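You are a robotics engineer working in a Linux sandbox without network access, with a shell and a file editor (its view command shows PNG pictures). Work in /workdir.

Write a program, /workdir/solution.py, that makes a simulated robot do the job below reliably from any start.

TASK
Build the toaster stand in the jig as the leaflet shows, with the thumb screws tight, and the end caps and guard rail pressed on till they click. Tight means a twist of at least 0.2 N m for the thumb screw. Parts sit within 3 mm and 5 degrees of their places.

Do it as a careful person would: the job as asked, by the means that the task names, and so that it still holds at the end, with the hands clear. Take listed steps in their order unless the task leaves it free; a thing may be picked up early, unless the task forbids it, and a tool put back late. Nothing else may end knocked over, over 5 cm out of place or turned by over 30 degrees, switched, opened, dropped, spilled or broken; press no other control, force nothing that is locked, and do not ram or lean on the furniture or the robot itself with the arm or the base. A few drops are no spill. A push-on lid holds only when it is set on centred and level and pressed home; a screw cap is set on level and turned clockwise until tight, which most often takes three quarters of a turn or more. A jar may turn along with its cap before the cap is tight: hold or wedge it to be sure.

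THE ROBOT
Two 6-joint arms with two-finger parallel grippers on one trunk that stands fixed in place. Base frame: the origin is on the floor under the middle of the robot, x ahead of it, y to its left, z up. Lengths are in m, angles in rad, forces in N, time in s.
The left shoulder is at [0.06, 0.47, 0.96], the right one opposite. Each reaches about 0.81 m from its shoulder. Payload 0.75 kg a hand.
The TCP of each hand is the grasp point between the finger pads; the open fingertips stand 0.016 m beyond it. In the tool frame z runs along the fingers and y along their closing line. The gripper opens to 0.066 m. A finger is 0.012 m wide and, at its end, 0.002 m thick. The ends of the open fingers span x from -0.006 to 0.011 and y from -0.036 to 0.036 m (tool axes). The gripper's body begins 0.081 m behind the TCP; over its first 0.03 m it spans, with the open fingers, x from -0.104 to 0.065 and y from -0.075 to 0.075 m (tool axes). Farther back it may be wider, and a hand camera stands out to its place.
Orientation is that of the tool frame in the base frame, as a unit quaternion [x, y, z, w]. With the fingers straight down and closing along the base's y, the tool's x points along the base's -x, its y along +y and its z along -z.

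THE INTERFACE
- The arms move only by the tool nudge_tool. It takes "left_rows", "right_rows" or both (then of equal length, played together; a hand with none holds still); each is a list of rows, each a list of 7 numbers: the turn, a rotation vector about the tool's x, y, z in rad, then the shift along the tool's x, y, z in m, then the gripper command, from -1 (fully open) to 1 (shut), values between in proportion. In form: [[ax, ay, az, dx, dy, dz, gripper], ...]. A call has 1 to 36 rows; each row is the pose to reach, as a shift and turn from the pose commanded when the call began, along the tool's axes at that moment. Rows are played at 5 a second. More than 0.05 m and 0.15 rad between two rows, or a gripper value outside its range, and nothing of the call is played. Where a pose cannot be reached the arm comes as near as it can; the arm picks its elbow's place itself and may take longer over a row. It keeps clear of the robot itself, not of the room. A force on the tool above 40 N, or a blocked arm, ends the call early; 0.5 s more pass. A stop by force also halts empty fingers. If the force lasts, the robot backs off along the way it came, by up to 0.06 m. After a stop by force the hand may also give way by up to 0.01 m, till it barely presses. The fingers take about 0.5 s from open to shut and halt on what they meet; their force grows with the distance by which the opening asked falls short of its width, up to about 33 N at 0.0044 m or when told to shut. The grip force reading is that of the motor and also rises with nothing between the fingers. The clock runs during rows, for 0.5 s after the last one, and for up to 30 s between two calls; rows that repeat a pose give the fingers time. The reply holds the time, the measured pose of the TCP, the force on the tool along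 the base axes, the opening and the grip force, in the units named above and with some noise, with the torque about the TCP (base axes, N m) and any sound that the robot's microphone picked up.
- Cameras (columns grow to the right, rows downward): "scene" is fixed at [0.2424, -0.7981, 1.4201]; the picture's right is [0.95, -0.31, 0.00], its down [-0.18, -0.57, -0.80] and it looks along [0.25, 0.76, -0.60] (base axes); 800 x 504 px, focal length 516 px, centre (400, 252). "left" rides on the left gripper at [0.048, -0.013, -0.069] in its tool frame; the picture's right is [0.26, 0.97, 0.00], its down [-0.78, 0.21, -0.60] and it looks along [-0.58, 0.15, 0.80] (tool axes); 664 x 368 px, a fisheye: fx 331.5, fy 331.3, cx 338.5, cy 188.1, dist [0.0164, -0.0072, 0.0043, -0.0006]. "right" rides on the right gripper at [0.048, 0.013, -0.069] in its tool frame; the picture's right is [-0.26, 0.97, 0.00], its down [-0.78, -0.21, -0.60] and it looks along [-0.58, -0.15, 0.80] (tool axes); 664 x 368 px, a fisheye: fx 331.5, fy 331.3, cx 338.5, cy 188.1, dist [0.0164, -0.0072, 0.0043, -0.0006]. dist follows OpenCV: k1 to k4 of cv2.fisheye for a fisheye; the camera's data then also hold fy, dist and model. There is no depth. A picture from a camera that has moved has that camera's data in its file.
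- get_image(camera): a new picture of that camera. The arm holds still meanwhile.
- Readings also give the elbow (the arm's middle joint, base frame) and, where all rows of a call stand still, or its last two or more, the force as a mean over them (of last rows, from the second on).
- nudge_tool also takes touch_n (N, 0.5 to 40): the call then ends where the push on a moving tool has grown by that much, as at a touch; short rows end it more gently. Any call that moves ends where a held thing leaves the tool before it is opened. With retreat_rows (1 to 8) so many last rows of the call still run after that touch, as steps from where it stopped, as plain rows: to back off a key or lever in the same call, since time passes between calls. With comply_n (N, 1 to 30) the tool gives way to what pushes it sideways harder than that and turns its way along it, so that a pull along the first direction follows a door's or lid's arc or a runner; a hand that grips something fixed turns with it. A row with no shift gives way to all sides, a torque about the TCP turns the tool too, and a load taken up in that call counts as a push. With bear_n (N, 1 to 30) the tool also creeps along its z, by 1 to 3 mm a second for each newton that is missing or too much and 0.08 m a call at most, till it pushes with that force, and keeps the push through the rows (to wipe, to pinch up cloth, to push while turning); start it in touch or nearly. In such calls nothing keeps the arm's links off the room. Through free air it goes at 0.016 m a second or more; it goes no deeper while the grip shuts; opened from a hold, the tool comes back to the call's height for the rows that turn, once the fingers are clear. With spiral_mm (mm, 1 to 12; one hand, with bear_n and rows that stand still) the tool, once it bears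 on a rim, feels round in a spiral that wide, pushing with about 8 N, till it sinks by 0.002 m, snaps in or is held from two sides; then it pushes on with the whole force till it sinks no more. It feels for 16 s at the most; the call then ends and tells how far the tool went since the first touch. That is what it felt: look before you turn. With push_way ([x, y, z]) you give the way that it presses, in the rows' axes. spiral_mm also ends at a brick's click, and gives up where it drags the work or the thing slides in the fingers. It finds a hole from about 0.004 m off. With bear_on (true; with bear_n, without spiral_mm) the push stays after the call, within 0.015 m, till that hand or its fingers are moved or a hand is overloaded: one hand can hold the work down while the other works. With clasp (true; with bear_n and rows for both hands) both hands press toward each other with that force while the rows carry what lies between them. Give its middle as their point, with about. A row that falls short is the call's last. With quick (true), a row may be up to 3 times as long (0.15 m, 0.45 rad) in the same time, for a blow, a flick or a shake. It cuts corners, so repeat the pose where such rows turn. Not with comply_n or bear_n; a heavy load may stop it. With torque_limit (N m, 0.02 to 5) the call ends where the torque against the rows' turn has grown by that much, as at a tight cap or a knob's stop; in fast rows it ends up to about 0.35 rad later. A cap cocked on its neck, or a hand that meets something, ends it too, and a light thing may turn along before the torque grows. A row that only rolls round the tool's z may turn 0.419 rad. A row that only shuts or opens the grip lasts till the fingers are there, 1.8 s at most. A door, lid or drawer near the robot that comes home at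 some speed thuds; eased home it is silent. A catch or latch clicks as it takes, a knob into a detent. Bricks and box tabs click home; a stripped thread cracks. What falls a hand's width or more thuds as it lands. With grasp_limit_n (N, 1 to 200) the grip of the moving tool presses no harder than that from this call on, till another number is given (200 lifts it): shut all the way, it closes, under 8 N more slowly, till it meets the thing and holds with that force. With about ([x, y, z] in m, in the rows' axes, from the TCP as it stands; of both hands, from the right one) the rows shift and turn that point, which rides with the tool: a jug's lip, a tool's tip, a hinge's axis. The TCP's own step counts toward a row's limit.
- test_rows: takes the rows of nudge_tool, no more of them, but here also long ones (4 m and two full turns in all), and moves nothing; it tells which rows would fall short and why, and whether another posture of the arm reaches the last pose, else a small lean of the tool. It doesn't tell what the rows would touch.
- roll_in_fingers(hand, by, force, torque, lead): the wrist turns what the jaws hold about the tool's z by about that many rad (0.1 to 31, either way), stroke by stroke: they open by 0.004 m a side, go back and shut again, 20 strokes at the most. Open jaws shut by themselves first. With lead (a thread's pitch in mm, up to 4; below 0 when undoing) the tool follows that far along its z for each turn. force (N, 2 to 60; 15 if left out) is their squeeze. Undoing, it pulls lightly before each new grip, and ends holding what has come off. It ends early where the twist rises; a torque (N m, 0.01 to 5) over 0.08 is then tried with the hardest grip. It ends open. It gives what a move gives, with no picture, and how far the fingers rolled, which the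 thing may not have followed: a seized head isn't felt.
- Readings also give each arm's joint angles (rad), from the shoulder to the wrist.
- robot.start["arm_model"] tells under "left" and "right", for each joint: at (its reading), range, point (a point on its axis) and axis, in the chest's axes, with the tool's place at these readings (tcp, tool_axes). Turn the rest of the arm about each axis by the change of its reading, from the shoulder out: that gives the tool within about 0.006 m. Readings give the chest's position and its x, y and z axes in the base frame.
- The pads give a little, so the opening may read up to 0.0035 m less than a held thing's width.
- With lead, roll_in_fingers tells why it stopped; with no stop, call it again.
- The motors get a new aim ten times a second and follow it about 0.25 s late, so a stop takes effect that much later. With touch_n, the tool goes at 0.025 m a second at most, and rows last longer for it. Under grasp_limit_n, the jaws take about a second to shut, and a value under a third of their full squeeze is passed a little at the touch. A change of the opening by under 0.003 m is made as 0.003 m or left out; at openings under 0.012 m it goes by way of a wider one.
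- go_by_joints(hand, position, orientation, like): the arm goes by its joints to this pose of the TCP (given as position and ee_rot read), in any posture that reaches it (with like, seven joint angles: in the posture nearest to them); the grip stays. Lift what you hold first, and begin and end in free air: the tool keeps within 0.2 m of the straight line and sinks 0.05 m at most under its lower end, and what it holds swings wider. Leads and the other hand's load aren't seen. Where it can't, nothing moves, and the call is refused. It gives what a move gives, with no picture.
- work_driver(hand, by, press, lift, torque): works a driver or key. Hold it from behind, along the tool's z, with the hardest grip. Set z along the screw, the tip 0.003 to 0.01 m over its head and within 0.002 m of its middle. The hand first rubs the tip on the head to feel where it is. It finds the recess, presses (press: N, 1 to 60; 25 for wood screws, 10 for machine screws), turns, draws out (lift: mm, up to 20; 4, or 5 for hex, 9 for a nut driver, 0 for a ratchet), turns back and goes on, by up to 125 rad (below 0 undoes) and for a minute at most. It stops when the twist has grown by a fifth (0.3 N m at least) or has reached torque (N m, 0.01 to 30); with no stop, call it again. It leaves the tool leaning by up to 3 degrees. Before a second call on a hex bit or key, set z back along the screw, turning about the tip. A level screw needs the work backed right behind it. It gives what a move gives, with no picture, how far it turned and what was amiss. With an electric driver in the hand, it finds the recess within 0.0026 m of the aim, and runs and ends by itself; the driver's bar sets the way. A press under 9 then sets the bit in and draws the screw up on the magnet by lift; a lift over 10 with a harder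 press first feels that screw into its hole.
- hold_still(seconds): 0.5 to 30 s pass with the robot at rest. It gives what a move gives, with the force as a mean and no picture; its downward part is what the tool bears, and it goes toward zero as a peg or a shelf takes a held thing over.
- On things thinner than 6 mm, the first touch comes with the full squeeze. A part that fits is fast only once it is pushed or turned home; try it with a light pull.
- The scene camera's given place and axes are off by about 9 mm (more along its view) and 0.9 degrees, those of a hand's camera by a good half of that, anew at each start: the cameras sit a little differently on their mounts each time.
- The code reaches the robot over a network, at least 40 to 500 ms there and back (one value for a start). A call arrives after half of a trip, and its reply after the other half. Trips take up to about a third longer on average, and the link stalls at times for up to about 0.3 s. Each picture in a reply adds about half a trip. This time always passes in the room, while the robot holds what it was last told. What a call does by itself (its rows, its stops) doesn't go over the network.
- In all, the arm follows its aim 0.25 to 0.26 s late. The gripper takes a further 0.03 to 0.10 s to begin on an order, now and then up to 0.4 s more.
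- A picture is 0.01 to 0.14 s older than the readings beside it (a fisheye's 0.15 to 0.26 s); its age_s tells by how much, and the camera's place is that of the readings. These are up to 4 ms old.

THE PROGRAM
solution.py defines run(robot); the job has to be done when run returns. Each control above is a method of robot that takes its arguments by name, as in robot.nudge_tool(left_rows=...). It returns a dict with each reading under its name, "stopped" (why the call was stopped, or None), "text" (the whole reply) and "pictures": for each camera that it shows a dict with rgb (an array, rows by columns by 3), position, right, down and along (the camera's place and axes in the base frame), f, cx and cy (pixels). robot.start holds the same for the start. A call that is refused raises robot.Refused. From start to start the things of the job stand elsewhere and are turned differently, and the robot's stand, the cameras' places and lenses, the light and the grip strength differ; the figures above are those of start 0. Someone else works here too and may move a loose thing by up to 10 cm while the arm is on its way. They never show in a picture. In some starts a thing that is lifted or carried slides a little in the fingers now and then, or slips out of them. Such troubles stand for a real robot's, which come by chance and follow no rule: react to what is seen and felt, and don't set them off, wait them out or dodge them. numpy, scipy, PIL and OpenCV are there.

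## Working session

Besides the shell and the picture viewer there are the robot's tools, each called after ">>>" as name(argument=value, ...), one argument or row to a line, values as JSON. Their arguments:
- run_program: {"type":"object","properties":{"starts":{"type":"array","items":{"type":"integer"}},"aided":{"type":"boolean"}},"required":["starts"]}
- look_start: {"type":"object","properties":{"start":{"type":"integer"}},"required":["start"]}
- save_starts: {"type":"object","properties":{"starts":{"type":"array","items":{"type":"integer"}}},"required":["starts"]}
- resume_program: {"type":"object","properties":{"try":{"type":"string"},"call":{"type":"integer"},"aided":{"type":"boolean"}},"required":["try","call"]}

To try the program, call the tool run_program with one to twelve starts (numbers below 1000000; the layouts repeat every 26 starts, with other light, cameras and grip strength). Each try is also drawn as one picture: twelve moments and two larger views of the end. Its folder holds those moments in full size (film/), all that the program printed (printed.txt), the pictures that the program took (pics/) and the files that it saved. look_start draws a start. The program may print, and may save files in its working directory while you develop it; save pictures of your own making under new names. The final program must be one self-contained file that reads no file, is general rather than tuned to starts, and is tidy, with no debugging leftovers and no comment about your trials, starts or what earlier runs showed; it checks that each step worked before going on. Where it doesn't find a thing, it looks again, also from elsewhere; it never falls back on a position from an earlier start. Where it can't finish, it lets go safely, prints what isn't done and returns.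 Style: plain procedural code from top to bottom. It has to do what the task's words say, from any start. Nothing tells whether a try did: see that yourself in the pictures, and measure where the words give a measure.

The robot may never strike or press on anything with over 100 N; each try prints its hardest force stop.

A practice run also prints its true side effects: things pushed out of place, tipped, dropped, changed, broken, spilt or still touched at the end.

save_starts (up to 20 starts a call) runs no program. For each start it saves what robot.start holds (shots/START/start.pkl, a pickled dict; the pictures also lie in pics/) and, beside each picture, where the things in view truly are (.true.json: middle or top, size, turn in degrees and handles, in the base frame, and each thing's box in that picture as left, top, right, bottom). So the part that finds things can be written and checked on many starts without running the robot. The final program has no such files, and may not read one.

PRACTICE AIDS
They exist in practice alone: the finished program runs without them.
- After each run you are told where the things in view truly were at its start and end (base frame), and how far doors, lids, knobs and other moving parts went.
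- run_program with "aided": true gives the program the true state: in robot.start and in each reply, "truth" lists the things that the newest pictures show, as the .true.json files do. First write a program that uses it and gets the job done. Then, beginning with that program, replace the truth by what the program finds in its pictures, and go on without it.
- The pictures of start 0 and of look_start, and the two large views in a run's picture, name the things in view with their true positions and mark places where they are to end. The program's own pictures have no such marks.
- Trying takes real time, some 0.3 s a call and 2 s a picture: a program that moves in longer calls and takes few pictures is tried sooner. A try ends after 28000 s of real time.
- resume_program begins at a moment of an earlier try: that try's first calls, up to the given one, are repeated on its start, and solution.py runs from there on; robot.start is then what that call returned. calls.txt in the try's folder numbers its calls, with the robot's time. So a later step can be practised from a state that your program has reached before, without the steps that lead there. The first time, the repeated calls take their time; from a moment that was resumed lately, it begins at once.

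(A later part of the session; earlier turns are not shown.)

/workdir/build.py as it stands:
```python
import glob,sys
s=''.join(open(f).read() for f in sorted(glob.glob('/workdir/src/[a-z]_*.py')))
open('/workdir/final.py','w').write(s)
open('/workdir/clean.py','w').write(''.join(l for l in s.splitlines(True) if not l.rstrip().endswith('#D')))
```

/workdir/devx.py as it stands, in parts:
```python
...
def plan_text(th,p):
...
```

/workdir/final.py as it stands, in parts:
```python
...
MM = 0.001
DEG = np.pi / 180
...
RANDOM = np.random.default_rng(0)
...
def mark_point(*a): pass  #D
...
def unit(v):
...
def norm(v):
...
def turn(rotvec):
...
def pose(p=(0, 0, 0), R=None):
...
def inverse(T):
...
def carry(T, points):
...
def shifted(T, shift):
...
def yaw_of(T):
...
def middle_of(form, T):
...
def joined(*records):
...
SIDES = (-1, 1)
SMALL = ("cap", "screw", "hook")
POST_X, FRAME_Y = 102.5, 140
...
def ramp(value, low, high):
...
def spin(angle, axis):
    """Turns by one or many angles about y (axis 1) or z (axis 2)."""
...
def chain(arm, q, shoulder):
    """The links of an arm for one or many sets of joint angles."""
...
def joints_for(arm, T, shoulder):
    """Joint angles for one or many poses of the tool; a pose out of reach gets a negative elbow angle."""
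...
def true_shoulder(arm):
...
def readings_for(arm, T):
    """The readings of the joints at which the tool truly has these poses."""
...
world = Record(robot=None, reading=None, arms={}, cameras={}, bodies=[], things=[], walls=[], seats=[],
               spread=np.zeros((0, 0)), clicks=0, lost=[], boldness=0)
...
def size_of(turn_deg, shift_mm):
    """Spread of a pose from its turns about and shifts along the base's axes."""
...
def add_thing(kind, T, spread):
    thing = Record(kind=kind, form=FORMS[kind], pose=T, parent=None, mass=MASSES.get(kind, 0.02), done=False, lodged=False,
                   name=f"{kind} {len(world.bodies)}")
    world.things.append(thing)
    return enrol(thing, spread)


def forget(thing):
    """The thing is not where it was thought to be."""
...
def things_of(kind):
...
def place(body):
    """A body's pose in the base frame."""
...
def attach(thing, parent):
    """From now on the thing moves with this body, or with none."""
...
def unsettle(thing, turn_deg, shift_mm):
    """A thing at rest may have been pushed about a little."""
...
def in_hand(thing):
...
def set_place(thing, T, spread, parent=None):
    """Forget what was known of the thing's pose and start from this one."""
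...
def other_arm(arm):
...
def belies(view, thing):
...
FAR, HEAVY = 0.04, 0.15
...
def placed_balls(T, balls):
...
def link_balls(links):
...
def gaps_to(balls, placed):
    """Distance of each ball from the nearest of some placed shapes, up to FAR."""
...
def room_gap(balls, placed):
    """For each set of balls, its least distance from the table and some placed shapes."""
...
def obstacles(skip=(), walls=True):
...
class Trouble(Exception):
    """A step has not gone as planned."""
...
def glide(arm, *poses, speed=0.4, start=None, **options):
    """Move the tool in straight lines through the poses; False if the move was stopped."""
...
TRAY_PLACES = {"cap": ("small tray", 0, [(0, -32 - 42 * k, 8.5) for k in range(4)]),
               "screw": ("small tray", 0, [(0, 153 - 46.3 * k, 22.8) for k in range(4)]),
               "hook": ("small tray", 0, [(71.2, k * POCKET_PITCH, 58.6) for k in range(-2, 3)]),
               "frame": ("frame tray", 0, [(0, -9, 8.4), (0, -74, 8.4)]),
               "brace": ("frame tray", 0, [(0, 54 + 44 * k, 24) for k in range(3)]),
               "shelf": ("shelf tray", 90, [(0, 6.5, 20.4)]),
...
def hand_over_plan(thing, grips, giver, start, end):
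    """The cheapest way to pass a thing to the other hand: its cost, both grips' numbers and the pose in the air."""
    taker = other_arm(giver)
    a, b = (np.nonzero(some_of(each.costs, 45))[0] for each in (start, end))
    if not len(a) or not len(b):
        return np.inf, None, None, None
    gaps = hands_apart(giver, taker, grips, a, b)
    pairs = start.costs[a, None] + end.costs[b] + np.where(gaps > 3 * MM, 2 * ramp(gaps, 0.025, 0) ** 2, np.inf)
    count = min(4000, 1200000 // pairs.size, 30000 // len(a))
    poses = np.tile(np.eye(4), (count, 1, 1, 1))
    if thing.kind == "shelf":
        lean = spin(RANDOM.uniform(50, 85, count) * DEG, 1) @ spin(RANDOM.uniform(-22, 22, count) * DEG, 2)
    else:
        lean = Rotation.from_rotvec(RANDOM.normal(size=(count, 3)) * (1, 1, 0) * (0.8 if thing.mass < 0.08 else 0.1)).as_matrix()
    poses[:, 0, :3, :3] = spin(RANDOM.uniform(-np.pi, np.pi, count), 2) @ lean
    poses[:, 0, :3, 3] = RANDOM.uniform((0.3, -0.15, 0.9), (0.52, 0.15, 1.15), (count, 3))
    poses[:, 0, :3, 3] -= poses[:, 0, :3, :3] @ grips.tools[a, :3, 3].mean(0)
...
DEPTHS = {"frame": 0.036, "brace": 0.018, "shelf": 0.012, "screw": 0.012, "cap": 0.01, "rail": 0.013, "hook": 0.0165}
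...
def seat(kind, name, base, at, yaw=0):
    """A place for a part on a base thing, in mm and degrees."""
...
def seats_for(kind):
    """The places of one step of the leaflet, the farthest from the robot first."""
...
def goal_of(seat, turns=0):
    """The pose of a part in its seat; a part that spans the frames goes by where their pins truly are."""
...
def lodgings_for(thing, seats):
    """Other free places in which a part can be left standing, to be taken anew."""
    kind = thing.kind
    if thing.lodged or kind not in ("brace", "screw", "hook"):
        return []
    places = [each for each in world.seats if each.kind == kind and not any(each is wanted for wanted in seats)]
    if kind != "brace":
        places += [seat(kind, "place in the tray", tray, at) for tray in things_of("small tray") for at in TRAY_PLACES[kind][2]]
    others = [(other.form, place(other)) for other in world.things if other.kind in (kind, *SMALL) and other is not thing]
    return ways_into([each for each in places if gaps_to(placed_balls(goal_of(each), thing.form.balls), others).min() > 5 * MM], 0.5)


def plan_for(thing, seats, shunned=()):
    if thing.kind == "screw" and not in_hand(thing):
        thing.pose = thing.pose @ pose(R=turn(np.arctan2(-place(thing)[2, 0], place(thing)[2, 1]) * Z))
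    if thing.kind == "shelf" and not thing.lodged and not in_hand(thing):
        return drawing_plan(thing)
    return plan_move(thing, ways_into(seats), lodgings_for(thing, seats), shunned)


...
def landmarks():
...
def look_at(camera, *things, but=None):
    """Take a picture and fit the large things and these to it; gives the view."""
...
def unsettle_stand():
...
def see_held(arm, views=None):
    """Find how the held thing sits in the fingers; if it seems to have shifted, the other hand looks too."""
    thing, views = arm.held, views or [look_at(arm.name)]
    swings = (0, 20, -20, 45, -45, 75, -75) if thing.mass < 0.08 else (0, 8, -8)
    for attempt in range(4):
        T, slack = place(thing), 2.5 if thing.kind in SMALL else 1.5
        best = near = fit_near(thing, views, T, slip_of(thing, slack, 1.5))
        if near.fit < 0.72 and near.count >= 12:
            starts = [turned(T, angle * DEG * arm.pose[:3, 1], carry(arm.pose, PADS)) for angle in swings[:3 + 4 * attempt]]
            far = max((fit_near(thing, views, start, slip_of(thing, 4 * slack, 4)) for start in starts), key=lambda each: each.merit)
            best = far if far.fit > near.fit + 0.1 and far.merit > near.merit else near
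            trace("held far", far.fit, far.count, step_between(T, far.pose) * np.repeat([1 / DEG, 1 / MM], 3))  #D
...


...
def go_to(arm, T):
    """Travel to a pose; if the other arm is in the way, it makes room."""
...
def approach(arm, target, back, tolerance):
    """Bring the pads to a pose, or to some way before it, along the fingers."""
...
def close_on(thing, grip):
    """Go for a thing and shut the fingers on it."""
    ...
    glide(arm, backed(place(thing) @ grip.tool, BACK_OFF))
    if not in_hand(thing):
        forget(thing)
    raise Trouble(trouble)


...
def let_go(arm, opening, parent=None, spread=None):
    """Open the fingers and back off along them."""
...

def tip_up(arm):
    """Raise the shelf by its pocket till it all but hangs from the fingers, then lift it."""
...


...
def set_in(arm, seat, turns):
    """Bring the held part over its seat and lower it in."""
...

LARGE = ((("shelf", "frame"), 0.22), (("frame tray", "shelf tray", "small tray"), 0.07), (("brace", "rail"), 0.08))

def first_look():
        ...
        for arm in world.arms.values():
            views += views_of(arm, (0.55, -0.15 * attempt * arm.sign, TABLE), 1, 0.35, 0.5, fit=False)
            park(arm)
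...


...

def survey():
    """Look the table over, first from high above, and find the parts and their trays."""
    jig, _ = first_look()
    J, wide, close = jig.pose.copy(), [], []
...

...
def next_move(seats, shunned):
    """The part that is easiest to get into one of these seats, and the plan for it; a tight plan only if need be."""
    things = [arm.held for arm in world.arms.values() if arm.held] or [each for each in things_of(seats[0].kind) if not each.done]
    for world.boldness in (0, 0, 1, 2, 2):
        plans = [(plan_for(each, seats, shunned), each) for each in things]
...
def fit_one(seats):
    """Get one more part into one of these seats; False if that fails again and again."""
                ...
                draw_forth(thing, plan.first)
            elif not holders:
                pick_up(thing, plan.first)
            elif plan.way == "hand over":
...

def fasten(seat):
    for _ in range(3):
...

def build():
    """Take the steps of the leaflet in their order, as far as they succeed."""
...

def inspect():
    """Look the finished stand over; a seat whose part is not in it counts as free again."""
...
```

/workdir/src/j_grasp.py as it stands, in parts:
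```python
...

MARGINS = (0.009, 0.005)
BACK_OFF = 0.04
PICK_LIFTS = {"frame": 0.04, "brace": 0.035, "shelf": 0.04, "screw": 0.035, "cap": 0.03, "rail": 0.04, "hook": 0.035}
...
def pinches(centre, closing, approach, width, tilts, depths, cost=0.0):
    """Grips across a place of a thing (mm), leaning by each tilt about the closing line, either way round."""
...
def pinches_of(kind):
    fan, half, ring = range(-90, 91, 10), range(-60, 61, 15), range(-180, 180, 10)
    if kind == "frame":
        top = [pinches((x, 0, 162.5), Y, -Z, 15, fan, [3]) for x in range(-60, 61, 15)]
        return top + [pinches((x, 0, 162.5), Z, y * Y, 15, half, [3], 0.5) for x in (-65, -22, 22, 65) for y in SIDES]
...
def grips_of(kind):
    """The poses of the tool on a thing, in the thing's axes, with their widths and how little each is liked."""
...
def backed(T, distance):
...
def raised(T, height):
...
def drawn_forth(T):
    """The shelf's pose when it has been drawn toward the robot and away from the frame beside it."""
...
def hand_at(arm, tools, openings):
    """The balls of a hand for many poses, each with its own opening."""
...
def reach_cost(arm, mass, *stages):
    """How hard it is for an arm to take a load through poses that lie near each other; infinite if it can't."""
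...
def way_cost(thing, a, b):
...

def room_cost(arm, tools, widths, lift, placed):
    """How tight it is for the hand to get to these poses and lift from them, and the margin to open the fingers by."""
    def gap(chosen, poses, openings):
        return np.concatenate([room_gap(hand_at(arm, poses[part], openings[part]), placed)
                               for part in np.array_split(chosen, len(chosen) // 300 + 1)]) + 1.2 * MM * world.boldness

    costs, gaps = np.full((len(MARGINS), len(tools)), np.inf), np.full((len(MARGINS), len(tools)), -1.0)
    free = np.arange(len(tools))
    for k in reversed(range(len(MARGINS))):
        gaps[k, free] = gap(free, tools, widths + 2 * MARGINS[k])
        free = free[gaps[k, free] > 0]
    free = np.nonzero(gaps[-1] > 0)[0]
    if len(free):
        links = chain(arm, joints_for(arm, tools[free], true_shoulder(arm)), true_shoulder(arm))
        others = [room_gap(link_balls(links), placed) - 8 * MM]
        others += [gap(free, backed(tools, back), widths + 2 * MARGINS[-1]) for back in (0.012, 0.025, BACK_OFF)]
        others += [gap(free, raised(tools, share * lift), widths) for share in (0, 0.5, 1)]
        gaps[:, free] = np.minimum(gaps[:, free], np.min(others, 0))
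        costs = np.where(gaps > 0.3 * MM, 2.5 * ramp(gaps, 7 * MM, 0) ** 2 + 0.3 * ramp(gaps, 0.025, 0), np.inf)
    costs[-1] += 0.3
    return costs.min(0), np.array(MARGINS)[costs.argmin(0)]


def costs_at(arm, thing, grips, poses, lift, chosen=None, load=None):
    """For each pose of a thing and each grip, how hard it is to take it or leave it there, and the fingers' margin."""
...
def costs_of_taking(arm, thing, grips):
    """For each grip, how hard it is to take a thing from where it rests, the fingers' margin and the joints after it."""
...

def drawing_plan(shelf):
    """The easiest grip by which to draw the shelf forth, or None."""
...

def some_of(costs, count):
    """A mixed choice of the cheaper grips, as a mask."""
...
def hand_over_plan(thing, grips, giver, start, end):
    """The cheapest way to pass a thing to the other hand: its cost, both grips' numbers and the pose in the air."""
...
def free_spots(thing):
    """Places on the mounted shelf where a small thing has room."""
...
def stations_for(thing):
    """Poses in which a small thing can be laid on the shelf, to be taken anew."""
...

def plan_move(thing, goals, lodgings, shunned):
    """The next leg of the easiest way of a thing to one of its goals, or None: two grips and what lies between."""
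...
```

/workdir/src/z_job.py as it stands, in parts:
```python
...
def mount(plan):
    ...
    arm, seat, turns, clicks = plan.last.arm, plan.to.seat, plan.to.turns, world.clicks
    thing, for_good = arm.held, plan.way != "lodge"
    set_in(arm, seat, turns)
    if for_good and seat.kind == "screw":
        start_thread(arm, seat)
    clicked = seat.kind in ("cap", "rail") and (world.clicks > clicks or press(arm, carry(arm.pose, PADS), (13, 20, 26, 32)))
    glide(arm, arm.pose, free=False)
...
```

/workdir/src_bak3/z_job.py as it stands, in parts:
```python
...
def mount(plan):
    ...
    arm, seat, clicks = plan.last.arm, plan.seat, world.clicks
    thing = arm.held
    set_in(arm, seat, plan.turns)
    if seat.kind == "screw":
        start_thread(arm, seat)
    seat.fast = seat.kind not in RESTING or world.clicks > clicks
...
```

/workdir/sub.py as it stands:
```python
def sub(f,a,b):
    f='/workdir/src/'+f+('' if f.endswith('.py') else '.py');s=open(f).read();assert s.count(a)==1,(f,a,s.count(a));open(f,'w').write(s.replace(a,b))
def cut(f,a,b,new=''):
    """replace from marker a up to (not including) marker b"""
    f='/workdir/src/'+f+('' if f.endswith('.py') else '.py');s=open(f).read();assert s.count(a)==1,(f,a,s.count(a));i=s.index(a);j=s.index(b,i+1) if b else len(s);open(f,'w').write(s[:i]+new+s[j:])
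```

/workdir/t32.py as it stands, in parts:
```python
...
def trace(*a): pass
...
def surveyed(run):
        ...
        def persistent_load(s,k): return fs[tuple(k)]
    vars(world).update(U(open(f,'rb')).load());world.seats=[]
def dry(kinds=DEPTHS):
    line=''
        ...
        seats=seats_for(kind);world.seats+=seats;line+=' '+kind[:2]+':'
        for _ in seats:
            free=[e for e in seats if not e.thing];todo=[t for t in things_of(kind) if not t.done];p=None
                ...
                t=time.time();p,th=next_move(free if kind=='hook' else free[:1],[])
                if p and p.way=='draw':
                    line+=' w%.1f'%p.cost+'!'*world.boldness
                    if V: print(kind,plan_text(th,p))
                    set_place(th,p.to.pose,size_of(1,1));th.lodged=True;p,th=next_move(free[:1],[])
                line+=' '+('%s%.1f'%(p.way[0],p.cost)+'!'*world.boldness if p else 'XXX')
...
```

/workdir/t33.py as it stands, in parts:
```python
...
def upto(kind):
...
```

```bash
cd /workdir; sed -n '/^def measure_things/,/^def slack_of/p' src/e_world.py; cat src/m_fasten.py
```

```text
def measure_things(view, things):
    """Fit the things to a picture, the surest first."""
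    for thing in sorted(things, key=lambda t: np.trace(world.spread[t.slot, t.slot][3:, 3:]) - 1e-9 * len(t.form.rank)):
        view.fits[thing.name] = measure(view, thing, thing.form, place(thing), thing_hulls(thing))
    refresh(view)


def follow_up(view, root, group):
    """If a thing and what it bears fit a picture poorly, see whether they have been pushed aside."""
    def fit_of_all():
        fits, counts = np.transpose([view.fits[thing.name] for thing in group])
        return fits @ counts / counts.sum() if counts.sum() > 120 else np.nan

    before = fit_of_all()
    if before < 0.58:
        spread, fits, states = world.spread.copy(), dict(view.fits), [dict(vars(body)) for body in world.bodies]
        unsettle(root, 2, 7)
        for thing in sorted(group, key=lambda thing: -fits[thing.name][1]):
            measure_things(view, [thing])
        trace("follow up", root.name, before, fit_of_all())  #D
        if not fit_of_all() > max(before + 0.15, 0.68):
            world.spread, view.fits = spread, fits
            for body, state in zip(world.bodies, states):
                vars(body).update(state)
            refresh(view)


def fit_near(thing, views, T, spread):
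    """Lay a thing on pictures near a pose, without taking the result into the filter."""
    blockers = thing_hulls(thing)
    for scale in (1, 0.05):
        T = moved(T, lay_on(views, thing.form, T, scale * spread, blockers)[0])
    fits, counts = np.transpose([lay_on([view], thing.form, T, slack_of(thing, T, 0.4), blockers)[2:] for view in views])
    return Record(pose=T, fit=fits @ counts / max(counts.sum(), 12), count=counts.sum(), merit=(fits - 0.4) @ counts)


def slack_of(thing, T, shift_mm):


# ---------------------------------------------------------------- screws

KNOB, KNOB_MARGIN, STROKE_STEP, PITCH, TIGHT = 0.0252, 0.006, 6 * DEG, 0.001, 0.2


def screw_frame(seat):
    """The seat of a screw, with the base's axes as far as the shelf is level."""
    T = goal_of(seat)
    return pose(T[:3, 3], axes_from(T[:3, 2], Y))


def stroke_poses(seat, grip, angles, height):
    return np.array([screw_frame(seat) @ pose(height * Z, turn(angle * Z)) @ grip for angle in angles])


def stroke_costs(arm, tools, screw):
    """How hard it is to have the open hand at each of a row of poses on a knob."""
    gaps = room_gap(hand_at(arm, tools, np.full(len(tools), KNOB + 2 * KNOB_MARGIN)), obstacles([screw]))
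    return reach_cost(arm, 0, tools, raised(tools, 0.006), backed(tools, 0.02)) + 2 * ramp(gaps, 7 * MM, 0) + 9 * (gaps < 2 * MM)


def stroke_plan(arm, seat):
    """The grip on a knob and the angles, clockwise, of the stroke that turns it fastest and with most ease."""
    angles, best = -np.arange(81) * STROKE_STEP, Record(merit=0)
    for grip, _, cost in pinches((0, 0, 21), X, -Z, KNOB / MM, range(-85, 86, 5), [7, 11]):
        tools = stroke_poses(seat, grip, angles, 0)
        costs = stroke_costs(arm, tools, seat.thing) + cost
        swings = np.abs(np.diff(readings_for(arm, tools), axis=0)).max(1)
        for first in range(60):
            for last in range(first + 1, first + 21):
                if max(costs[first], costs[last]) > 5 or swings[last - 1] > 0.4:
                    break
                merit = (last - first) / (1 + costs[first:last + 1].max()) / (4 + 1.2 * np.maximum(swings[first:last], 0.15).sum())
                if merit > best.merit:
                    best = Record(merit=merit, arm=arm, grip=grip, angles=angles[first:last + 1])
    return best


def swing(arm, poses, grip):
    """Shut or open the fingers, then go briskly through some poses; gives the twist about the upright at the end."""
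    arm.grip = grip
    aims = aims_for(arm, paced(arm, readings_for(arm, poses), 2))
    return play(arm, np.vstack([arm.aim, aims, aims[-1]]), free=grip < 1, quick=True)[arm.name + "_wrist_torque"][2]


def start_thread(arm, seat):
    """Turn a screw that has just been set in, as far as the hand comes with it."""
    axis = screw_frame(seat)
    tools = np.array([turned(arm.pose, -k * STROKE_STEP * axis[:3, 2], axis[:3, 3]) for k in range(21)])
    q = readings_for(arm, tools)
    easy = (stroke_costs(arm, tools, arm.held) < 4) & (gap_between(arm, q) > 0.02)
    count = np.cumprod(easy[1:] & (np.abs(np.diff(q, axis=0)).max(1) < 0.4)).sum()
    if count:
        follow(arm, paced(arm, readings_for(arm, raised(tools[:count + 1], -2 * MM))), free=False)
    seat.turned = count * STROKE_STEP


def return_stroke(arm, poses):
    swing(arm, poses[::-1], grip_for(KNOB + 2 * KNOB_MARGIN))
    across, along = off_target(arm, poses[0], [PADS], poses[0][:3, 2])
    if across > 2 * MM or abs(along) > 2.5 * MM:
        approach(arm, poses[0], 0, 1.2 * MM)


def twist_borne(arm, poses):
    """The most twist that the shut fingers put on a knob, over what the same steps take with open fingers."""
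    felt = []
    for grip in (arm.grip, 1.0):
        felt.append([swing(arm, poses[k:k + 2], grip) for k in range(len(poses) - 1)])
        return_stroke(arm, poses)
    trace("twists", np.array(felt) * 10)  #D
    return np.max(np.subtract(felt[1], felt[0]))


def tighten(seat):
    """Turn a screw stroke by stroke till it is down and the fingers, at their hardest grip, slip on its knob."""
    screw = seat.thing
    plan = max((stroke_plan(arm, seat) for arm in world.arms.values()), key=lambda each: each.merit)
    if not plan.merit:
        raise Trouble("it is out of reach")
    arm, twists = plan.arm, []
    trace("stroke", arm.name, plan.merit, plan.angles[[0, -1]] / DEG, np.arccos(-plan.grip[2, 2]) / DEG)  #D

    def poses():
        return stroke_poses(seat, plan.grip, plan.angles, max(RESTING["screw"] - PITCH * seat.turned / (2 * np.pi), 0))

    if gap_between(arm, readings_for(arm, poses())).min() < FAR:
        park(other_arm(arm))
    arm.grip = grip_for(KNOB + 2 * KNOB_MARGIN)
    go_to(arm, backed(poses()[0], BACK_OFF))
    look_at(arm.name, screw)
    if not (approach(arm, poses()[0], 0.02, 1.5 * MM) and approach(arm, poses()[0], 0, 1.2 * MM)):
        let_go(arm, KNOB + 2 * KNOB_MARGIN)
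        raise Trouble("the fingers do not get to its knob")
    down, twist = 2 * np.pi * RESTING["screw"] / PITCH, 0
    for last in max(seat.turned, down) + np.array([1.2, 2.5, 4, 7]):
        for _ in range(200):
            if seat.turned > last:
                break
            twists.append(swing(arm, raised(poses(), -1.5 * MM), 1.0))
            seat.turned += np.ptp(plan.angles)
            return_stroke(arm, poses())
            if len(twists) > 4 and min(twists[-2:]) > np.median(twists) + TIGHT:
                break
        trace("turned", seat.turned / 2 / np.pi, np.array(twists[-8:]) * 10, np.median(twists or [0]))  #D
        twist = twist_borne(arm, poses()[:6])
        if twist > TIGHT + 0.03:
            break
    glide(arm, backed(arm.pose, BACK_OFF))
    unsettle_stand()
    set_place(screw, raised(goal_of(seat), 0.003), size_of(1, (0.5, 0.5, 3)), seat.base)
    for watcher, far in ((arm, 0.16), (other_arm(arm), 0.2), (arm, 0.25)):
        if go_to_see(watcher, carry(goal_of(seat), (0, 0, 0.014)), 0.1, far, [carry(goal_of(seat), (0, 0, 0.2))], 10 * DEG):
            view = look_at(watcher.name, screw)
            trace("down?", view.fits[screw.name], height_over(screw, goal_of(seat)) / MM, twist, snap(view))  #D
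            if shows(view, screw) and height_over(screw, goal_of(seat)) < 1.5 * MM:
                break
    else:
        seat.turned = down * (1 - height_over(screw, goal_of(seat)) / RESTING["screw"])
        raise Trouble("it has not gone down")
    if twist < TIGHT:
        raise Trouble("it is not felt to be tight")
    seat.fast = True


# ---------------------------------------------------------------- push fits

def press(arm, point, forces):
    """Bear down on a point harder and harder till it clicks; the aims allow for the give of the joints."""
    q, clicks, height = arm.q, world.clicks, arm.pose[2, 3]
    give = SOFTNESS * torques_from(true_links(arm), Z, point)
    for force in forces:
        aim = np.clip(aims_for(arm, q[None])[0] - force * give, LOW - 0.1, HIGH)
        reply = play(arm, np.linspace(arm.aim, aim, 4)[[1, 2, 3, 3]], free=False)
        rd(arm, "press %d sunk %.1f" % (force, (height - arm.pose[2, 3]) / MM))  #D
        if world.clicks > clicks or reply["stopped"] or arm.pose[2, 3] < height - 7 * MM:
            break
    follow(arm, [arm.q, arm.q], free=False)
    unsettle_stand()
    return world.clicks > clicks


def press_on_top(seat):
    """Press a part home with the tips of the shut fingers."""
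    thing = seat.thing
    top = np.array([0, 0, thing.form.high[2]])
    azimuths = range(0, 180, 10) if seat.kind == "cap" else range(-40, 41, 10)
    tilts = range(-80, 81, 10) if seat.kind == "cap" else (-75, -65, -55, 55, 65, 75)
    tools = place(thing) @ [grip for a in azimuths for grip, _, _ in pinches(top / MM, turn(a * DEG * Z) @ X, -Z, 0, tilts, [12])]
    options = []
    for arm in world.arms.values():
        touching = tools.copy()
        for _ in range(12):
            touching[room_gap(hand_at(arm, touching, np.zeros(len(tools))), [(thing.form, place(thing))]) < 0, 2, 3] += MM
        costs = reach_cost(arm, 0, touching, raised(touching, 0.02), raised(touching, -0.03)) + RANDOM.random(len(tools))
        costs += room_cost(arm, raised(touching, -2 * MM), np.full(len(tools), -2 * MARGINS[-1]), 0.02, obstacles([thing]))[0]
        options.append((costs.min(), arm, touching[costs.argmin()]))
    cost, arm, T = min(options, key=lambda option: option[0])
    if not np.isfinite(cost):
        raise Trouble("it is out of reach")
    arm.grip, grip = 1.0, inverse(place(thing)) @ T
    go_to(arm, raised(T, 0.02))
    look_at(arm.name, thing)
    T = place(thing) @ grip
    bring(arm, raised(T, 0.004), [PADS], -Z, 1.2 * MM, 3)
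    glide(arm, raised(T, -0.003), speed=0.15, free=False)
    seat.fast = press(arm, carry(place(thing), top), (15, 22, 29, 35, 40))
    glide(arm, raised(T, 0.03), free=False)
    if not seat.fast:
        raise Trouble("it has not clicked")
```

```bash
cd /workdir; cat > e1.py <<'E'
from sub import *
cut('j_grasp','def room_cost(','def costs_at(','''def room_cost(arm, tools, widths, lift, placed):
    """How tight it is for the hand to get to these poses and lift from them, and the margin to open the fingers by."""
    def gap(chosen, poses, openings):
        return np.concatenate([room_gap(hand_at(arm, poses[part], openings[part]), placed)
                               for part in np.array_split(chosen, len(chosen) // 300 + 1)]) + 0.8 * MM * world.boldness

    margins = np.array(MARGINS + (LEAST_MARGIN,) * (world.boldness > 0))
    gaps, free = np.full((len(margins), len(tools)), -1.0), np.arange(len(tools))
    for k in reversed(range(len(margins))):
        gaps[k, free] = gap(free, tools, widths + 2 * margins[k])
        free = free[gaps[k, free] > 0]
    free = np.nonzero(gaps[-1] > 0)[0]
    if len(free):
        links = chain(arm, joints_for(arm, tools[free], true_shoulder(arm)), true_shoulder(arm))
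        others = [room_gap(link_balls(links), placed) - 8 * MM]
        others += [gap(free, backed(tools, back), widths + 2 * margins[-1]) for back in (0.012, 0.025, BACK_OFF)]
        others += [gap(free, raised(tools, share * lift), widths) for share in (0, 0.5, 1)]
        gaps[:, free] = np.minimum(gaps[:, free], np.min(others, 0))
    costs = np.where(gaps > 0.3 * MM, 2.5 * ramp(gaps, 7 * MM, 0) ** 2 + 0.3 * ramp(gaps, 0.025, 0), np.inf)
    costs += np.array([0, 0.3, 1.8])[:len(margins), None]
    return costs.min(0), margins[costs.argmin(0)]


''')
sub('j_grasp','MARGINS = (0.009, 0.005)\n','MARGINS, LEAST_MARGIN = (0.009, 0.005), 0.0028\n')
sub('j_grasp','''    if kind == "frame":
        top =''','''    if kind == "jig":
        return [pinches((-POST_X, y * FRAME_Y, z), axis, -Z, 28, fan, [6, 10]) for y in SIDES for z in (32, 39) for axis in (X, Y)]
    if kind == "frame":
        top =''')
cut('j_grasp','def drawing_plan(','def some_of(','''def costs_of_leaving(arm, thing, grips, goals, lift, chosen=None):
    """For each grip, how hard it is to leave a thing at the easiest of some goals, that goal, the margin and the joints."""
    poses = np.array([goal.pose for goal in goals])
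    costs, margins = costs_at(arm, thing, grips, poses, lift, chosen)
    costs += [[goal.cost] for goal in goals]
    if thing.kind == "shelf":
        costs[:, grips.widths < 16 * MM] = np.inf
    best = costs.argmin(0)
    return Record(costs=costs.min(0), goals=[goals[k] for k in best], margins=margins[best, np.arange(len(best))],
                  q=readings_for(arm, poses[best] @ grips.tools))


def grip_of(arm, grips, k, margin):
    return Record(arm=arm, tool=grips.tools[k], width=grips.widths[k], cost=grips.costs[k], margin=margin)


def cheapest(plans):
    return min((plan for plan in plans if plan and np.isfinite(plan.cost)), key=lambda plan: plan.cost, default=None)


def drawing_plan(thing, poses, chosen=None):
    """The easiest grip by which to draw a thing through some poses without lifting it, or None."""
    grips, plans = grips_of(thing.kind), []
    for arm in world.arms.values():
        costs, margins = costs_at(arm, thing, grips, poses, 0.006, chosen, load=0.2)
        total = costs.sum(0) + grips.costs
        grip = grip_of(arm, grips, total.argmin(), margins[:, total.argmin()].min())
        plans.append(Record(way="draw", cost=total.min(), first=grip, last=grip, to=Record(pose=poses[-1])))
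    return cheapest(plans)


def raking_plan(thing):
    """The easiest way to drag a thing out of a nook under the tips of the shut fingers, or None."""
    T, placed, plans = place(thing), obstacles([thing]), []
    middle = carry(T, (-0.005, 0, 0.0065)) if thing.kind == "hook" else middle_of(thing.form, T)
    top, balls = np.append(middle[:2], carry(T, thing.form.corners)[:, 2].max()), placed_balls(raised(T, 2 * MM), thing.form.balls)
    shifts = 0.03 * spin(np.arange(24) * np.pi / 12, 2)[:, :, 0]
    moving = balls + np.pad(shifts, ((0, 0), (0, 1)))[:, None, None] * np.linspace(0.25, 1, 4)[:, None, None]
    probes = np.pad((top + shifts)[:, None] + np.outer((0.005, 0.02, 0.035, 0.05), Z), ((0, 0), (0, 0), (0, 1)))
    merits = gaps_to(probes.reshape(-1, 4), placed).reshape(len(shifts), -1).mean(1) + 2 * np.minimum(room_gap(moving, placed), 0).sum(1)
    shift = shifts[np.argmax(merits - np.maximum(place(things_of("jig")[0])[0, 3] - 0.25 - (top + shifts)[:, 0], 0))]
    tools = [pose(top, turn(a * DEG * Z) @ turn(tilt * DEG * axis) @ turn(np.pi * Y)) @ pose((-0.004, 0, -0.016))
             for a in range(0, 360, 15) for tilt in range(-50, 51, 10) for axis in (X, Y)]
    for arm in world.arms.values():
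        touching = np.array(tools)
        tips = hand_at(arm, touching, np.zeros(len(tools)))
        touching[:, :3, 3] += top - tips[np.arange(len(tools)), (tips[..., 2] - tips[..., 3]).argmin(1), :3] + MM * Z
        ends = pose(shift) @ touching
        costs = reach_cost(arm, 0, touching, ends, backed(touching, BACK_OFF)) + RANDOM.random(len(tools)) + touching[:, 2, 2]
        for poses in (touching, ends):
            costs += room_cost(arm, poses, np.full(len(tools), -2 * LEAST_MARGIN), 0.005, placed)[0]
        grip = Record(arm=arm, tool=inverse(T) @ touching[costs.argmin()], margin=0)
        plans.append(Record(way="rake", cost=20 + costs.min(), first=grip, last=grip, to=Record(pose=shifted(T, shift))))
    return cheapest(plans)


''')
s=open('src/j_grasp.py').read();s=s[:s.index('def plan_move(')]+'''def stops_on_the_way(thing, grips, stops, ends):
    """Those of some resting places from which a thing goes most easily to its goal, with the cost of that."""
    poses = [stop.pose for stop in stops]
    onward = np.min([(costs_at(arm, thing, grips, poses, 0.03, some_of(ends[arm.name].costs, 25))[0] + ends[arm.name].costs).min(1)
                     for arm in world.arms.values()], 0)
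    return [Record(**{**vars(stops[k]), "pose": raised(stops[k].pose, drop), "cost": stops[k].cost + onward[k] + 250 * drop})
            for k in np.argsort(onward)[:40] if np.isfinite(onward[k])
            for drop in ((0, 0.003, 0.007) if in_hand(thing) and not stops[k].seat else (0,))]


def plan_move(thing, goals, lodgings, shunned):
    """The next leg of the easiest way of a thing to one of its goals, or None: two grips and what lies between."""
    grips, arms, holder = grips_of(thing.kind), list(world.arms.values()), in_hand(thing)
    if holder:
        grips = joined(Record(tools=inverse(thing.pose)[None], widths=[holder.width], costs=[holder.grip_cost]), grips)
    starts, ends, plans = {}, {}, []
    for arm in arms:
        if holder:
            costs = np.where((np.arange(len(grips.costs)) == 0) & (arm is holder), grips.costs, np.inf)
            starts[arm.name] = Record(costs=costs, margins=np.full(len(costs), MARGINS[-1]), q=np.tile(arm.q, (len(costs), 1)))
        else:
            starts[arm.name] = costs_of_taking(arm, thing, grips)
            for grip in shunned:
                starts[arm.name].costs += 2 * ramp(np.abs(grips.tools - grip.tool)[:, :3, :3].max((1, 2)), 0.6, 0) * (grip.arm is arm)
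        ends[arm.name] = costs_of_leaving(arm, thing, grips, goals, DEPTHS[thing.kind] + 0.012)
        ends[arm.name].costs += 2 * grips.costs
    if not any(np.isfinite(end.costs).any() for end in ends.values()):
        return None
    if not any(np.isfinite(start.costs).any() for start in starts.values()):
        return raking_plan(thing) if world.boldness and thing.raked < 3 and thing.kind in (*SMALL, "brace") else None

    def carrying(way, arm, end, more):
        start = starts[arm.name]
        total = start.costs + end.costs + way_cost(thing, start.q, end.q) + more
        k = total.argmin()
        way = way or ("lodge" if end.goals[k].seat else "put down")
        return Record(way=way, cost=total[k], first=grip_of(arm, grips, k, start.margins[k]),
                      last=grip_of(arm, grips, k, end.margins[k]), to=end.goals[k])

    def handing(arm, end):
        cost, a, b, T = hand_over_plan(thing, grips, arm, starts[arm.name], end)
        if T is not None:
            return Record(way="hand over", cost=cost + (3 if thing.kind in SMALL else 1.5), to=Record(pose=T),
                          first=grip_of(arm, grips, a, starts[arm.name].margins[a]), last=grip_of(other_arm(arm), grips, b, end.margins[b]))

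    def good_enough():
        return cheapest(plans) and cheapest(plans).cost < 3 + 2 * bool(holder)

    plans += [carrying("direct", arm, ends[arm.name], -grips.costs) for arm in arms]
    if not good_enough():
        plans += [handing(arm, ends[other_arm(arm).name]) for arm in arms]
    stops = [] if good_enough() else stations_for(thing) + lodgings
    stops = stops and stops_on_the_way(thing, grips, stops, ends)
    if stops:
        plans += [carrying(None, arm, costs_of_leaving(arm, thing, grips, stops, 0.03, some_of(starts[arm.name].costs, 40)), 0)
                  for arm in arms]
    if stops and not cheapest(plans):
        chosen = some_of(grips.costs, 250)
        plans += [handing(arm, costs_of_leaving(other_arm(arm), thing, grips, stops[:20], 0.03, chosen)) for arm in arms]
    if world.boldness and not holder and free_spots(thing):
        anyhow = {name: Record(**vars(start), goals=goals[:1] * len(grips.costs)) for name, start in starts.items()}
        plans += [carrying("set aside", arm, anyhow[arm.name], 15) for arm in arms]
    return cheapest(plans)
'''
open('src/j_grasp.py','w').write(s)
sub('k_seats','return drawing_plan(thing)','return drawing_plan(thing, [place(thing), drawn_forth(place(thing))])')
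sub('e_world','done=False, lodged=False,\n                   name','done=False, lodged=False,\n                   raked=0, name')
sub('l_hands','''    if not in_hand(thing):
        forget(thing)
    raise Trouble(trouble)''','''    if not in_hand(thing) and thing.kind != "jig":
        forget(thing)
    raise Trouble(trouble)''')
sub('l_hands','''def tip_up(''','''def rake(thing, plan):
    """Press the tips of the shut fingers lightly on a thing and drag it along."""
    arm, shift = plan.first.arm, plan.to.pose[:3, 3] - place(thing)[:3, 3]
    arm.grip, thing.raked = 1.0, thing.raked + 1
    go_to(arm, backed(place(thing) @ plan.first.tool, BACK_OFF))
    unsettle(thing, 1.5, 1.5)
    if not belies(look_at(arm.name, thing), thing):
        T = place(thing) @ plan.first.tool
        approach(arm, raised(T, 0.003), 0, 1.5 * MM)
        glide(arm, raised(T, -0.004), shifted(raised(T, -0.004), shift), shifted(raised(T, 0.004), shift), speed=0.15, free=False)
        glide(arm, backed(arm.pose, BACK_OFF))
        set_place(thing, shifted(place(thing), shift), size_of((1, 1, 10), (4, 4, 0.5)), thing.parent)
    arm.grip = -1.0
    forget(thing)


def slide_jig(socket, target):
    """Draw the jig along the table till one of its front sockets is at a place, in short steps and watching it."""
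    jig, lead = things_of("jig")[0], 0.0
    plan = drawing_plan(jig, [jig.pose], grips_of("jig").tools[:, 1, 3] * socket[1] > 0)
    if not plan:
        raise Trouble("the jig's socket is out of reach")
    arm = plan.first.arm
    close_on(jig, plan.first)
    hold = inverse(jig.pose) @ arm.pose
    for _ in range(10):
        rest, before = (target - carry(jig.pose, socket)) * (1, 1, 0), arm.pose[:3, 3]
        trace("slide", rest / MM, lead / MM, yaw_of(jig.pose) / DEG)  #D
        if norm(rest) < 3.5 * MM or arm.opening < 0.02:
            break
        length = min(norm(rest), 0.01) + lead
        glide(arm, shifted(jig.pose @ hold, length * unit(rest)), speed=0.15, free=False)
        went = (arm.pose[:3, 3] - before) * (1, 1, 0)
        lead, jig.pose = np.clip(length - went @ unit(rest) - 2 * MM, 0, 0.025), shifted(jig.pose, went)
        for thing in landmarks():
            if thing.parent is None:
                unsettle(thing, *((0.3 + 120 * norm(went), 1 + 300 * norm(went)) if thing is jig else (0.3, 1.5)))
        unsettle_stand()
        for camera in ("scene", arm.name):
            look_at(camera)
    glide(arm, jig.pose @ hold, free=False)
    let_go(arm, plan.first.width + 2 * plan.first.margin)
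    unsettle(jig, 0.3, 1)
    look_at(arm.name)


def tip_up(''')
sub('z_job','''            elif not holders:
                pick_up''','''            elif plan.way == "rake":
                rake(thing, plan)
            elif not holders:
                pick_up''')
sub('z_job','''    things = [arm.held for arm in world.arms.values() if arm.held] or [each for each in things_of(seats[0].kind) if not each.done]
''','''    tray = seats[0].base if "tray" in seats[0].base.kind else False
    things = [arm.held for arm in world.arms.values() if arm.held]
    things = things or [each for each in things_of(seats[0].kind) if not each.done and each.parent is not tray]
''')
cut('z_job','def build(','def inspect(','''def clear_the_way():
    """A brace that lies where a frame would bar the way to it goes back onto its tray."""
    J, braces = place(things_of("jig")[0]), things_of("brace")
    for brace, tray in itertools.product(braces, things_of("frame tray")):
        if brace.parent is None and (abs(carry(inverse(J), place(brace)[:3, 3])[:2]) < (0.17, 0.205)).all():
            places = [seat("brace", "place in the tray", tray, at) for at in TRAY_PLACES["brace"][2]]
            fit_one([max(places, key=lambda each: min(abs(goal_of(each) - place(other))[1, 3] for other in things_of("brace")))])
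            for other in things_of("brace"):
                other.done = other.lodged = False


def bring_within_reach(seats):
    """If a seat is too far for either arm, draw the jig nearer; gives the socket that was held and where it stood."""
    def way_from(seat, arm):
        return (true_shoulder(arm) - goal_of(seat)[:3, 3]) * (1, 1, 0)

    def lack(seat, arm):
        return norm(way_from(seat, arm)) - COMFORTABLE_REACH

    jig, left, right = things_of("jig")[0], world.arms["left"], world.arms["right"]
    far = max(seats, key=lambda seat: min(lack(seat, left), lack(seat, right)))
    arm = right if lack(far, right) < max(lack(far, left) - 0.01, 0.035) else left
    socket = np.array([-POST_X, FRAME_Y if arm is left else -FRAME_Y, 30]) * MM
    home = carry(jig.pose, socket)
    if min(lack(far, left), lack(far, right)) > 0.006:
        way = unit(unit(way_from(far, arm)) + unit(jig.pose[:3, :3] @ socket * (1, 1, 0)))
        attempt("jig", slide_jig, socket, home + way * min(1.1 * lack(far, arm) + 0.004, 0.044))
    return socket, home


def build():
    """Take the steps of the leaflet in their order, as far as they succeed."""
    jig, held = things_of("jig")[0], None
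    for kind in DEPTHS:
        if not any(seat.kind == kind for seat in world.seats):
            world.seats += seats_for(kind)
        seats = [seat for seat in world.seats if seat.kind == kind]
        if kind == "cap" and not all(seat.thing for seat in seats):
            held = bring_within_reach(seats)
        for _ in seats:
            free = [seat for seat in seats if not seat.thing]
            if free and not fit_one(free if kind == "hook" else free[:1]):
                return False
            if not all(fasten(seat) for seat in seats if seat.thing):
                return False
        if held and norm(carry(jig.pose, held[0]) - held[1]) > 0.02:
            attempt("jig", slide_jig, *held)
    return True


''')
cut('z_job','def fasten(','def clear_the_way(','''def attempt(name, action, *arguments):
    """Do something, up to three times if it goes wrong; False if it never works."""
    for _ in range(3):
        try:
            mark_point(action.__name__)  #D
            action(*arguments)
            return True
        except Trouble as trouble:
            print(f"{name}: {trouble}")
            trace("TROUBLE", trouble)  #D
    return False


def fasten(seat):
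    return seat.fast or attempt(seat.name, tighten if seat.kind == "screw" else press_on_top, seat)


''')
sub('z_job','''    for attempt in range(4):
        if jig_from''','''    for step in range(4):
        if jig_from''')
sub('z_job','-0.15 * attempt * arm.sign','-0.15 * step * arm.sign')
sub('z_job','''        survey()
        for''','''        survey()
        clear_the_way()
        for''')
sub('z_job','LARGE = (','COMFORTABLE_REACH = 0.785\nLARGE = (')
sub('../t32.py',"world.seats=[]","world.seats=[]\n    for t in world.things: t.raked=0")
sub('../t32.py',"                if p and p.way=='draw':","                if p and p.way in('draw','rake'):")
sub('../t32.py',"line+=' w%.1f'%p.cost","line+=' '+p.way+'%.1f'%p.cost")
sub('../t32.py',"th.lodged=True;p,th=next_move(free[:1],[])","th.lodged=kind=='shelf';p,th=next_move(free if kind=='hook' else free[:1],[])")
sub('../t32.py',"        for _ in seats:","""        if kind=='cap':
            def slide(so,tg):
                j=things_of('jig')[0];p=drawing_plan(j,[j.pose],grips_of('jig').tools[:,1,3]*so[1]>0);d=tg-carry(j.pose,so);j.pose=shifted(j.pose,d)
                print('slide',so,d*1e3,p and plan_text(j,p))
            globals().update(slide_jig=slide,mark_point=lambda a:0);held=bring_within_reach(seats)
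        if kind=='rail' and norm(carry(things_of('jig')[0].pose,held[0])-held[1])>.02: slide(*held)
        for _ in seats:""")
E
python e1.py && python build.py && grep -n "attempt" src/*.py | grep -v "z_job" | cut -c1-110; (python t32.py 033_start78 033_start86 032_start64 033_start81 > v/a.txt 2>&1 &  python t32.py 033_start85 032_start62 033_start82 033_start79 > v/b.txt 2>&1; wait); cat v/a.txt v/b.txt
```

```text
src/f_plan.py:161:    for attempt in range(30):
src/f_plan.py:162:        if attempt % 10 == 0:
src/f_plan.py:166:        elif attempt < 20 and len(corners) > 2:
src/g_move.py:136:    for attempt in range(tries):
src/g_move.py:137:        run_up = [shifted(target, -0.004 * way)] if attempt or abs(off_target(arm, target, p
src/g_move.py:142:        if across < tolerance * (1 + 0.2 * attempt) and abs(along) < 2 * MM:
src/l_hands.py:58:    for attempt in range(4):
src/l_hands.py:62:            starts = [turned(T, angle * DEG * arm.pose[:3, 1], carry(arm.pose, PADS)) for an
src/l_hands.py:73:        if attempt < 3:
L0 [601 -43]  fr: h4.9 d2.1 br: h10.0 h6.3 h6.0 sh: draw2.9 h11.7 sc: d0.9 d1.2 d0.6 h5.9 ca: d3.8 d5.7 d2.3 d5.0 ra: d1.8 ho: d2.8 d3.1 h8.7 h8.7 h10.9 53s
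slide [-0.1 -0.1  0. ] [-20.8 -20.9   0. ] draw 1.85 r t60 az90 m9 [-102 -147   40] -> r t60 az90 m9 [-102 -147   40] 
slide [-0.1 -0.1  0. ] [20.8 20.9  0. ] draw 0.51 r t60 az90 m9 [-102 -147   47] -> r t60 az90 m9 [-102 -147   47] 
L8 [ 606 -137]  fr: d3.7 d1.4 br: l4.2 l4.0 d1.6 sh: draw2.6 h18.7 sc: d0.8 d2.7 d0.6 d5.4 ca: d2.5 s16.3! d2.3 d3.3 ra: h2.2 ho: d2.5 d2.8 d4.3 h13.9! rake19.7! h11.6 45s
slide [-0.1 -0.1  0. ] [-28.6 -26.4   0. ] draw 1.85 r t60 az90 m9 [-102 -147   40] -> r t60 az90 m9 [-102 -147   40] 
slide [-0.1 -0.1  0. ] [28.6 26.4  0. ] draw 0.22 r t50 az90 m9 [-102 -143   45] -> r t50 az90 m9 [-102 -143   45] 
L12 [ 653 -185]  fr: h6.2 d1.5 br: l4.6 l4.3 d1.8 sh: draw3.2 h14.1 sc: d1.3 d3.1 d0.6 l4.7 ca: d3.4 XXX d2.4 d3.4 ra: h2.2 ho: d2.7 l6.8! s18.6! ? ? 42s
L3 [ 568 -188]  fr: d2.8 d1.4 br: l3.4 d1.2 d0.8 sh: draw2.5 h12.0 sc: d0.7 d1.1 d0.6 d1.8 ca: d2.1 d6.8 d3.1 d3.7 ra: h2.0 ho: d2.5 d5.2 l7.8 l8.7 s18.9! 38s
L7 [ 551 -193]  fr: d2.7 d1.3 br: d3.0 d1.3 rake19.6! d4.8! sh: draw2.6 h14.2 sc: d0.7 d0.9 d0.7 d0.6 ca: d2.7 p6.2 d2.3 p3.8 ra: h2.0 ho: d2.5 d2.5 d2.6 d4.3 rake21.1! d4.9 28s
L10 [ 555 -241]  fr: d2.6 d1.2 br: d2.1 d1.2 d1.6 sh: draw2.6 h11.8 sc: d0.7 d6.0 h6.4 h6.4 ca: d2.5 d2.6 d2.2 d2.4 ra: h2.0 ho: d2.4 d2.4 d4.7 p7.1 s19.3! 50s
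L4 [604 -39]  fr: h4.6 d2.2 br: h9.3 h6.2 h5.4 sh: draw3.1 h12.5! sc: d1.1 d2.5 d2.9 h7.3 ca: d4.1 d7.0 d2.2 h5.8 ra: d1.8 ho: d2.9 d3.1 d3.2 d4.6 h10.7 61s
L1 [552 -38]  fr: h4.2 d1.7 br: l4.6 l4.1 d1.8 sh: draw2.9 h12.8!! sc: d0.7 d0.6 d2.3 h7.1 ca: d3.2 p5.5 d2.5 d3.5 ra: d0.7 ho: d4.4 h9.6 h7.6 h10.3 rake20.0! h9.6 53s
```

```bash
cd /workdir; cat > t41.py <<'E'
exec(open('/workdir/t33.py').read().rsplit("if __na"+"me__",1)[0])
surveyed('032_start64');seats=upto('cap');g=grips_of('cap');th=things_of('cap')[0];jig=things_of('jig')[0];J=jig.pose.copy();world.walls=[]
for t in world.things:
    if t.done: attach(t,jig)
for a in world.arms.values(): a.errors[:]=0
e=seats[1];p0=goal_of(e)[:3,3]
for world.boldness in (0,1):
  for y in (20,0,-20,-40,-60,-80):
    line=''
    for x in (665,685,705,725,745):
        jig.pose=shifted(J,np.array([x*MM,y*MM,p0[2]])-p0);line+=' |'
        for a in world.arms.values():
            c=costs_at(a,th,g,[goal_of(e)],.022)[0][0];d=norm((goal_of(e)[:3,3]-a.shoulder)[:2])
            line+=' %s%3.0f %4.1f/%-3d'%(a.name[0],d*1e3,c.min(),np.isfinite(c).sum()) if np.isfinite(c.min()) else ' '*14
    print('%4d'%y,line)
E
python t41.py
```

```text
  20  | l754  0.9/54  r779  1.8/3   | l770  1.3/29                | l786  2.4/4                 |                             |                            
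   0  | l766  1.1/39  r766  1.4/13  | l782  1.8/10                |                             |                             |                            
 -20  | l779  1.6/18  r754  1.0/21  |               r770  1.4/8   |                             |                             |                            
 -40  | l791  3.9/2   r742  0.8/36  |               r759  1.1/16  |               r775  1.7/4   |                             |                            
 -60  |               r731  0.7/52  |               r747  0.9/30  |               r764  1.2/11  |                             |                            
 -80  |               r720  0.6/69  |               r737  0.7/41  |               r754  1.0/19  |               r771  1.5/6   |                            
  20  | l754  0.8/67  r779  1.7/6   | l770  1.2/38                | l786  1.9/6                 |                             |                            
   0  | l766  1.0/53  r766  1.2/17  | l782  1.7/16  r782  3.5/1   |                             |                             |                            
 -20  | l779  1.5/26  r754  0.9/28  |               r770  1.3/10  |               r786  3.8/1   |                             |                            
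 -40  | l791  2.4/4   r742  0.7/40  |               r759  1.0/22  |               r775  1.5/7   |                             |                            
 -60  |               r731  0.5/55  |               r747  0.8/33  |               r764  1.1/14  |               r781  3.5/1   |                            
 -80  |               r720  0.5/72  |               r737  0.6/45  |               r754  0.9/24  |               r771  1.4/7   |               r788  3.8/1  
```

```bash
cd /workdir; cat > e1.py <<'E'
from sub import *
import re
s=open('src/z_job.py').read();s=s.replace('attempt("jig"','try_thrice("jig"').replace('def attempt(','def try_thrice(').replace('or attempt(','or try_thrice(');open('src/z_job.py','w').write(s)
sub('z_job','COMFORTABLE_REACH = 0.785\n','EASY_REACH = {"left": 0.775, "right": 0.762}\n')
sub('z_job','- COMFORTABLE_REACH','- EASY_REACH[arm.name]')
sub('z_job','''    arm = right if lack(far, right) < max(lack(far, left) - 0.01, 0.035) else left
''','''    arm = min(left, right, key=lambda arm: lack(far, arm))
''')
sub('z_job','''    if min(lack(far, left), lack(far, right)) > 0.006:''','''    if lack(far, arm) > 0.004:''')
sub('z_job','0.004, 0.044))','0.004, 0.046))')
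sub('z_job','''    thing, for_good = arm.held, plan.way != "lodge"
    set_in(arm, seat, turns)
''','''    thing = arm.held
    set_in(arm, seat, turns)
    for_good = plan.way != "lodge" or seat.kind == "cap" and world.clicks > clicks
''')
sub('z_job','''    clicked = seat.kind in ("cap", "rail") and''','''    clicked = for_good and seat.kind in ("cap", "rail") and''')
sub('k_seats','kind not in ("brace", "screw", "hook"):','kind not in ("brace", *SMALL):')
sub('k_seats','''    if kind != "brace":
        places +=''','''    if kind in ("screw", "hook"):
        places +=''')
sub('j_grasp','''(np.nonzero(some_of(each.costs, 45))[0] for each in (start, end))''','''(np.nonzero(some_of(each.costs, 45 if thing.mass < HEAVY else 14))[0] for each in (start, end))''')
sub('j_grasp','''count = min(4000, 1200000 // pairs.size, 30000 // len(a))''','''count = min(5000, 1200000 // pairs.size, 60000 // len(a))''')
E
python e1.py && python build.py; (python t32.py 033_start86 032_start64 032_start69 033_start80 -k=shelf,cap > v/a.txt 2>&1 &  python t32.py  033_start82 033_start79 033_start81 033_start85 032_start62 -k=shelf,cap > v/b.txt 2>&1; wait); cat v/a.txt v/b.txt | cut -c1-120; cat solution.py; cat L.sh
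```

```text
slide [-0.1  0.1  0. ] [-18.9  18.7   0. ] draw 1.91 l t60 az-89 m9 [-102  147   40] -> l t60 az-89 m9 [-102  147   40] 
slide [-0.1  0.1  0. ] [ 18.9 -18.7   0. ] draw 0.91 l t60 az-89 m9 [-102  147   47] -> l t60 az-89 m9 [-102  147   47] 
L8 [ 606 -137]  fr: br: sh: draw2.6 h21.7 sc: ca: d2.5 s16.3! d2.3 d3.3 ra: ho: 13s
slide [-0.1 -0.1  0. ] [-33.8 -31.2   0. ] draw 1.85 r t60 az90 m9 [-102 -147   40] -> r t60 az90 m9 [-102 -147   40] 
slide [-0.1 -0.1  0. ] [33.8 31.2  0. ] draw 0.16 r t50 az90 m9 [-102 -143   45] -> r t50 az90 m9 [-102 -143   45] 
L12 [ 653 -185]  fr: br: sh: draw3.2 h10.2 sc: ca: d3.4 XXX d2.4 d3.4 ra: ho: ? ? 12s
slide [-0.1 -0.1  0. ] [-7.7 -7.3  0. ] None
L17 [ 589 -198]  fr: br: sh: draw2.6 h15.1 sc: ca: d2.7 l7.3 d2.3 d2.8 ra: ho: 8s
L2 [601 -87]  fr: br: sh: draw2.7 h12.2 sc: ca: d3.6 p10.5 d2.6 d4.4 ra: ho: 16s
L4 [604 -39]  fr: br: sh: draw3.1 h11.4!! sc: ca: d4.1 d7.0 d2.2 h5.9 ra: ho: 20s
L1 [552 -38]  fr: br: sh: draw2.9 h15.1 sc: ca: d3.2 l5.1 d2.5 d3.5 ra: ho: 18s
L3 [ 568 -188]  fr: br: sh: draw2.5 h15.9 sc: ca: d2.1 d6.8 d3.1 d3.7 ra: ho: 19s
L7 [ 551 -193]  fr: br: sh: draw2.6 h12.4 sc: ca: d2.7 p6.1 d2.3 p3.7 ra: ho: 16s
L10 [ 555 -241]  fr: br: sh: draw2.6 h11.5 sc: ca: d2.5 d2.6 d2.2 d2.4 ra: ho: 6s
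exec(open('/workdir/final.py').read());exec(open('/workdir/devx.py').read())
def run(robot):
    import resource
    watchdog(700);robot=Rec(robot);set_up(robot);survey();mark_point('surveyed')
    print({k:len(things_of(k)) for k in COUNTS if len(things_of(k))!=COUNTS[k]},resource.getrusage(resource.RUSAGE_SELF).ru_maxrss//1024,'MB')
#!/bin/bash
# L.sh RUN from to [extra grep -v pattern]
awk -v a=$2 -v b=$3 '$1>=a && $1<=b' /workdir/runs/$1/log.txt | grep -v -E "bring|find | CK |doubt|${4:-@@@}" | sed -E 's/^([0-9]+) [0-9]+\/[0-9]+/\1/; s/ cross brace//; s/ thumb screw//' | cut -c1-${W:-125}
```

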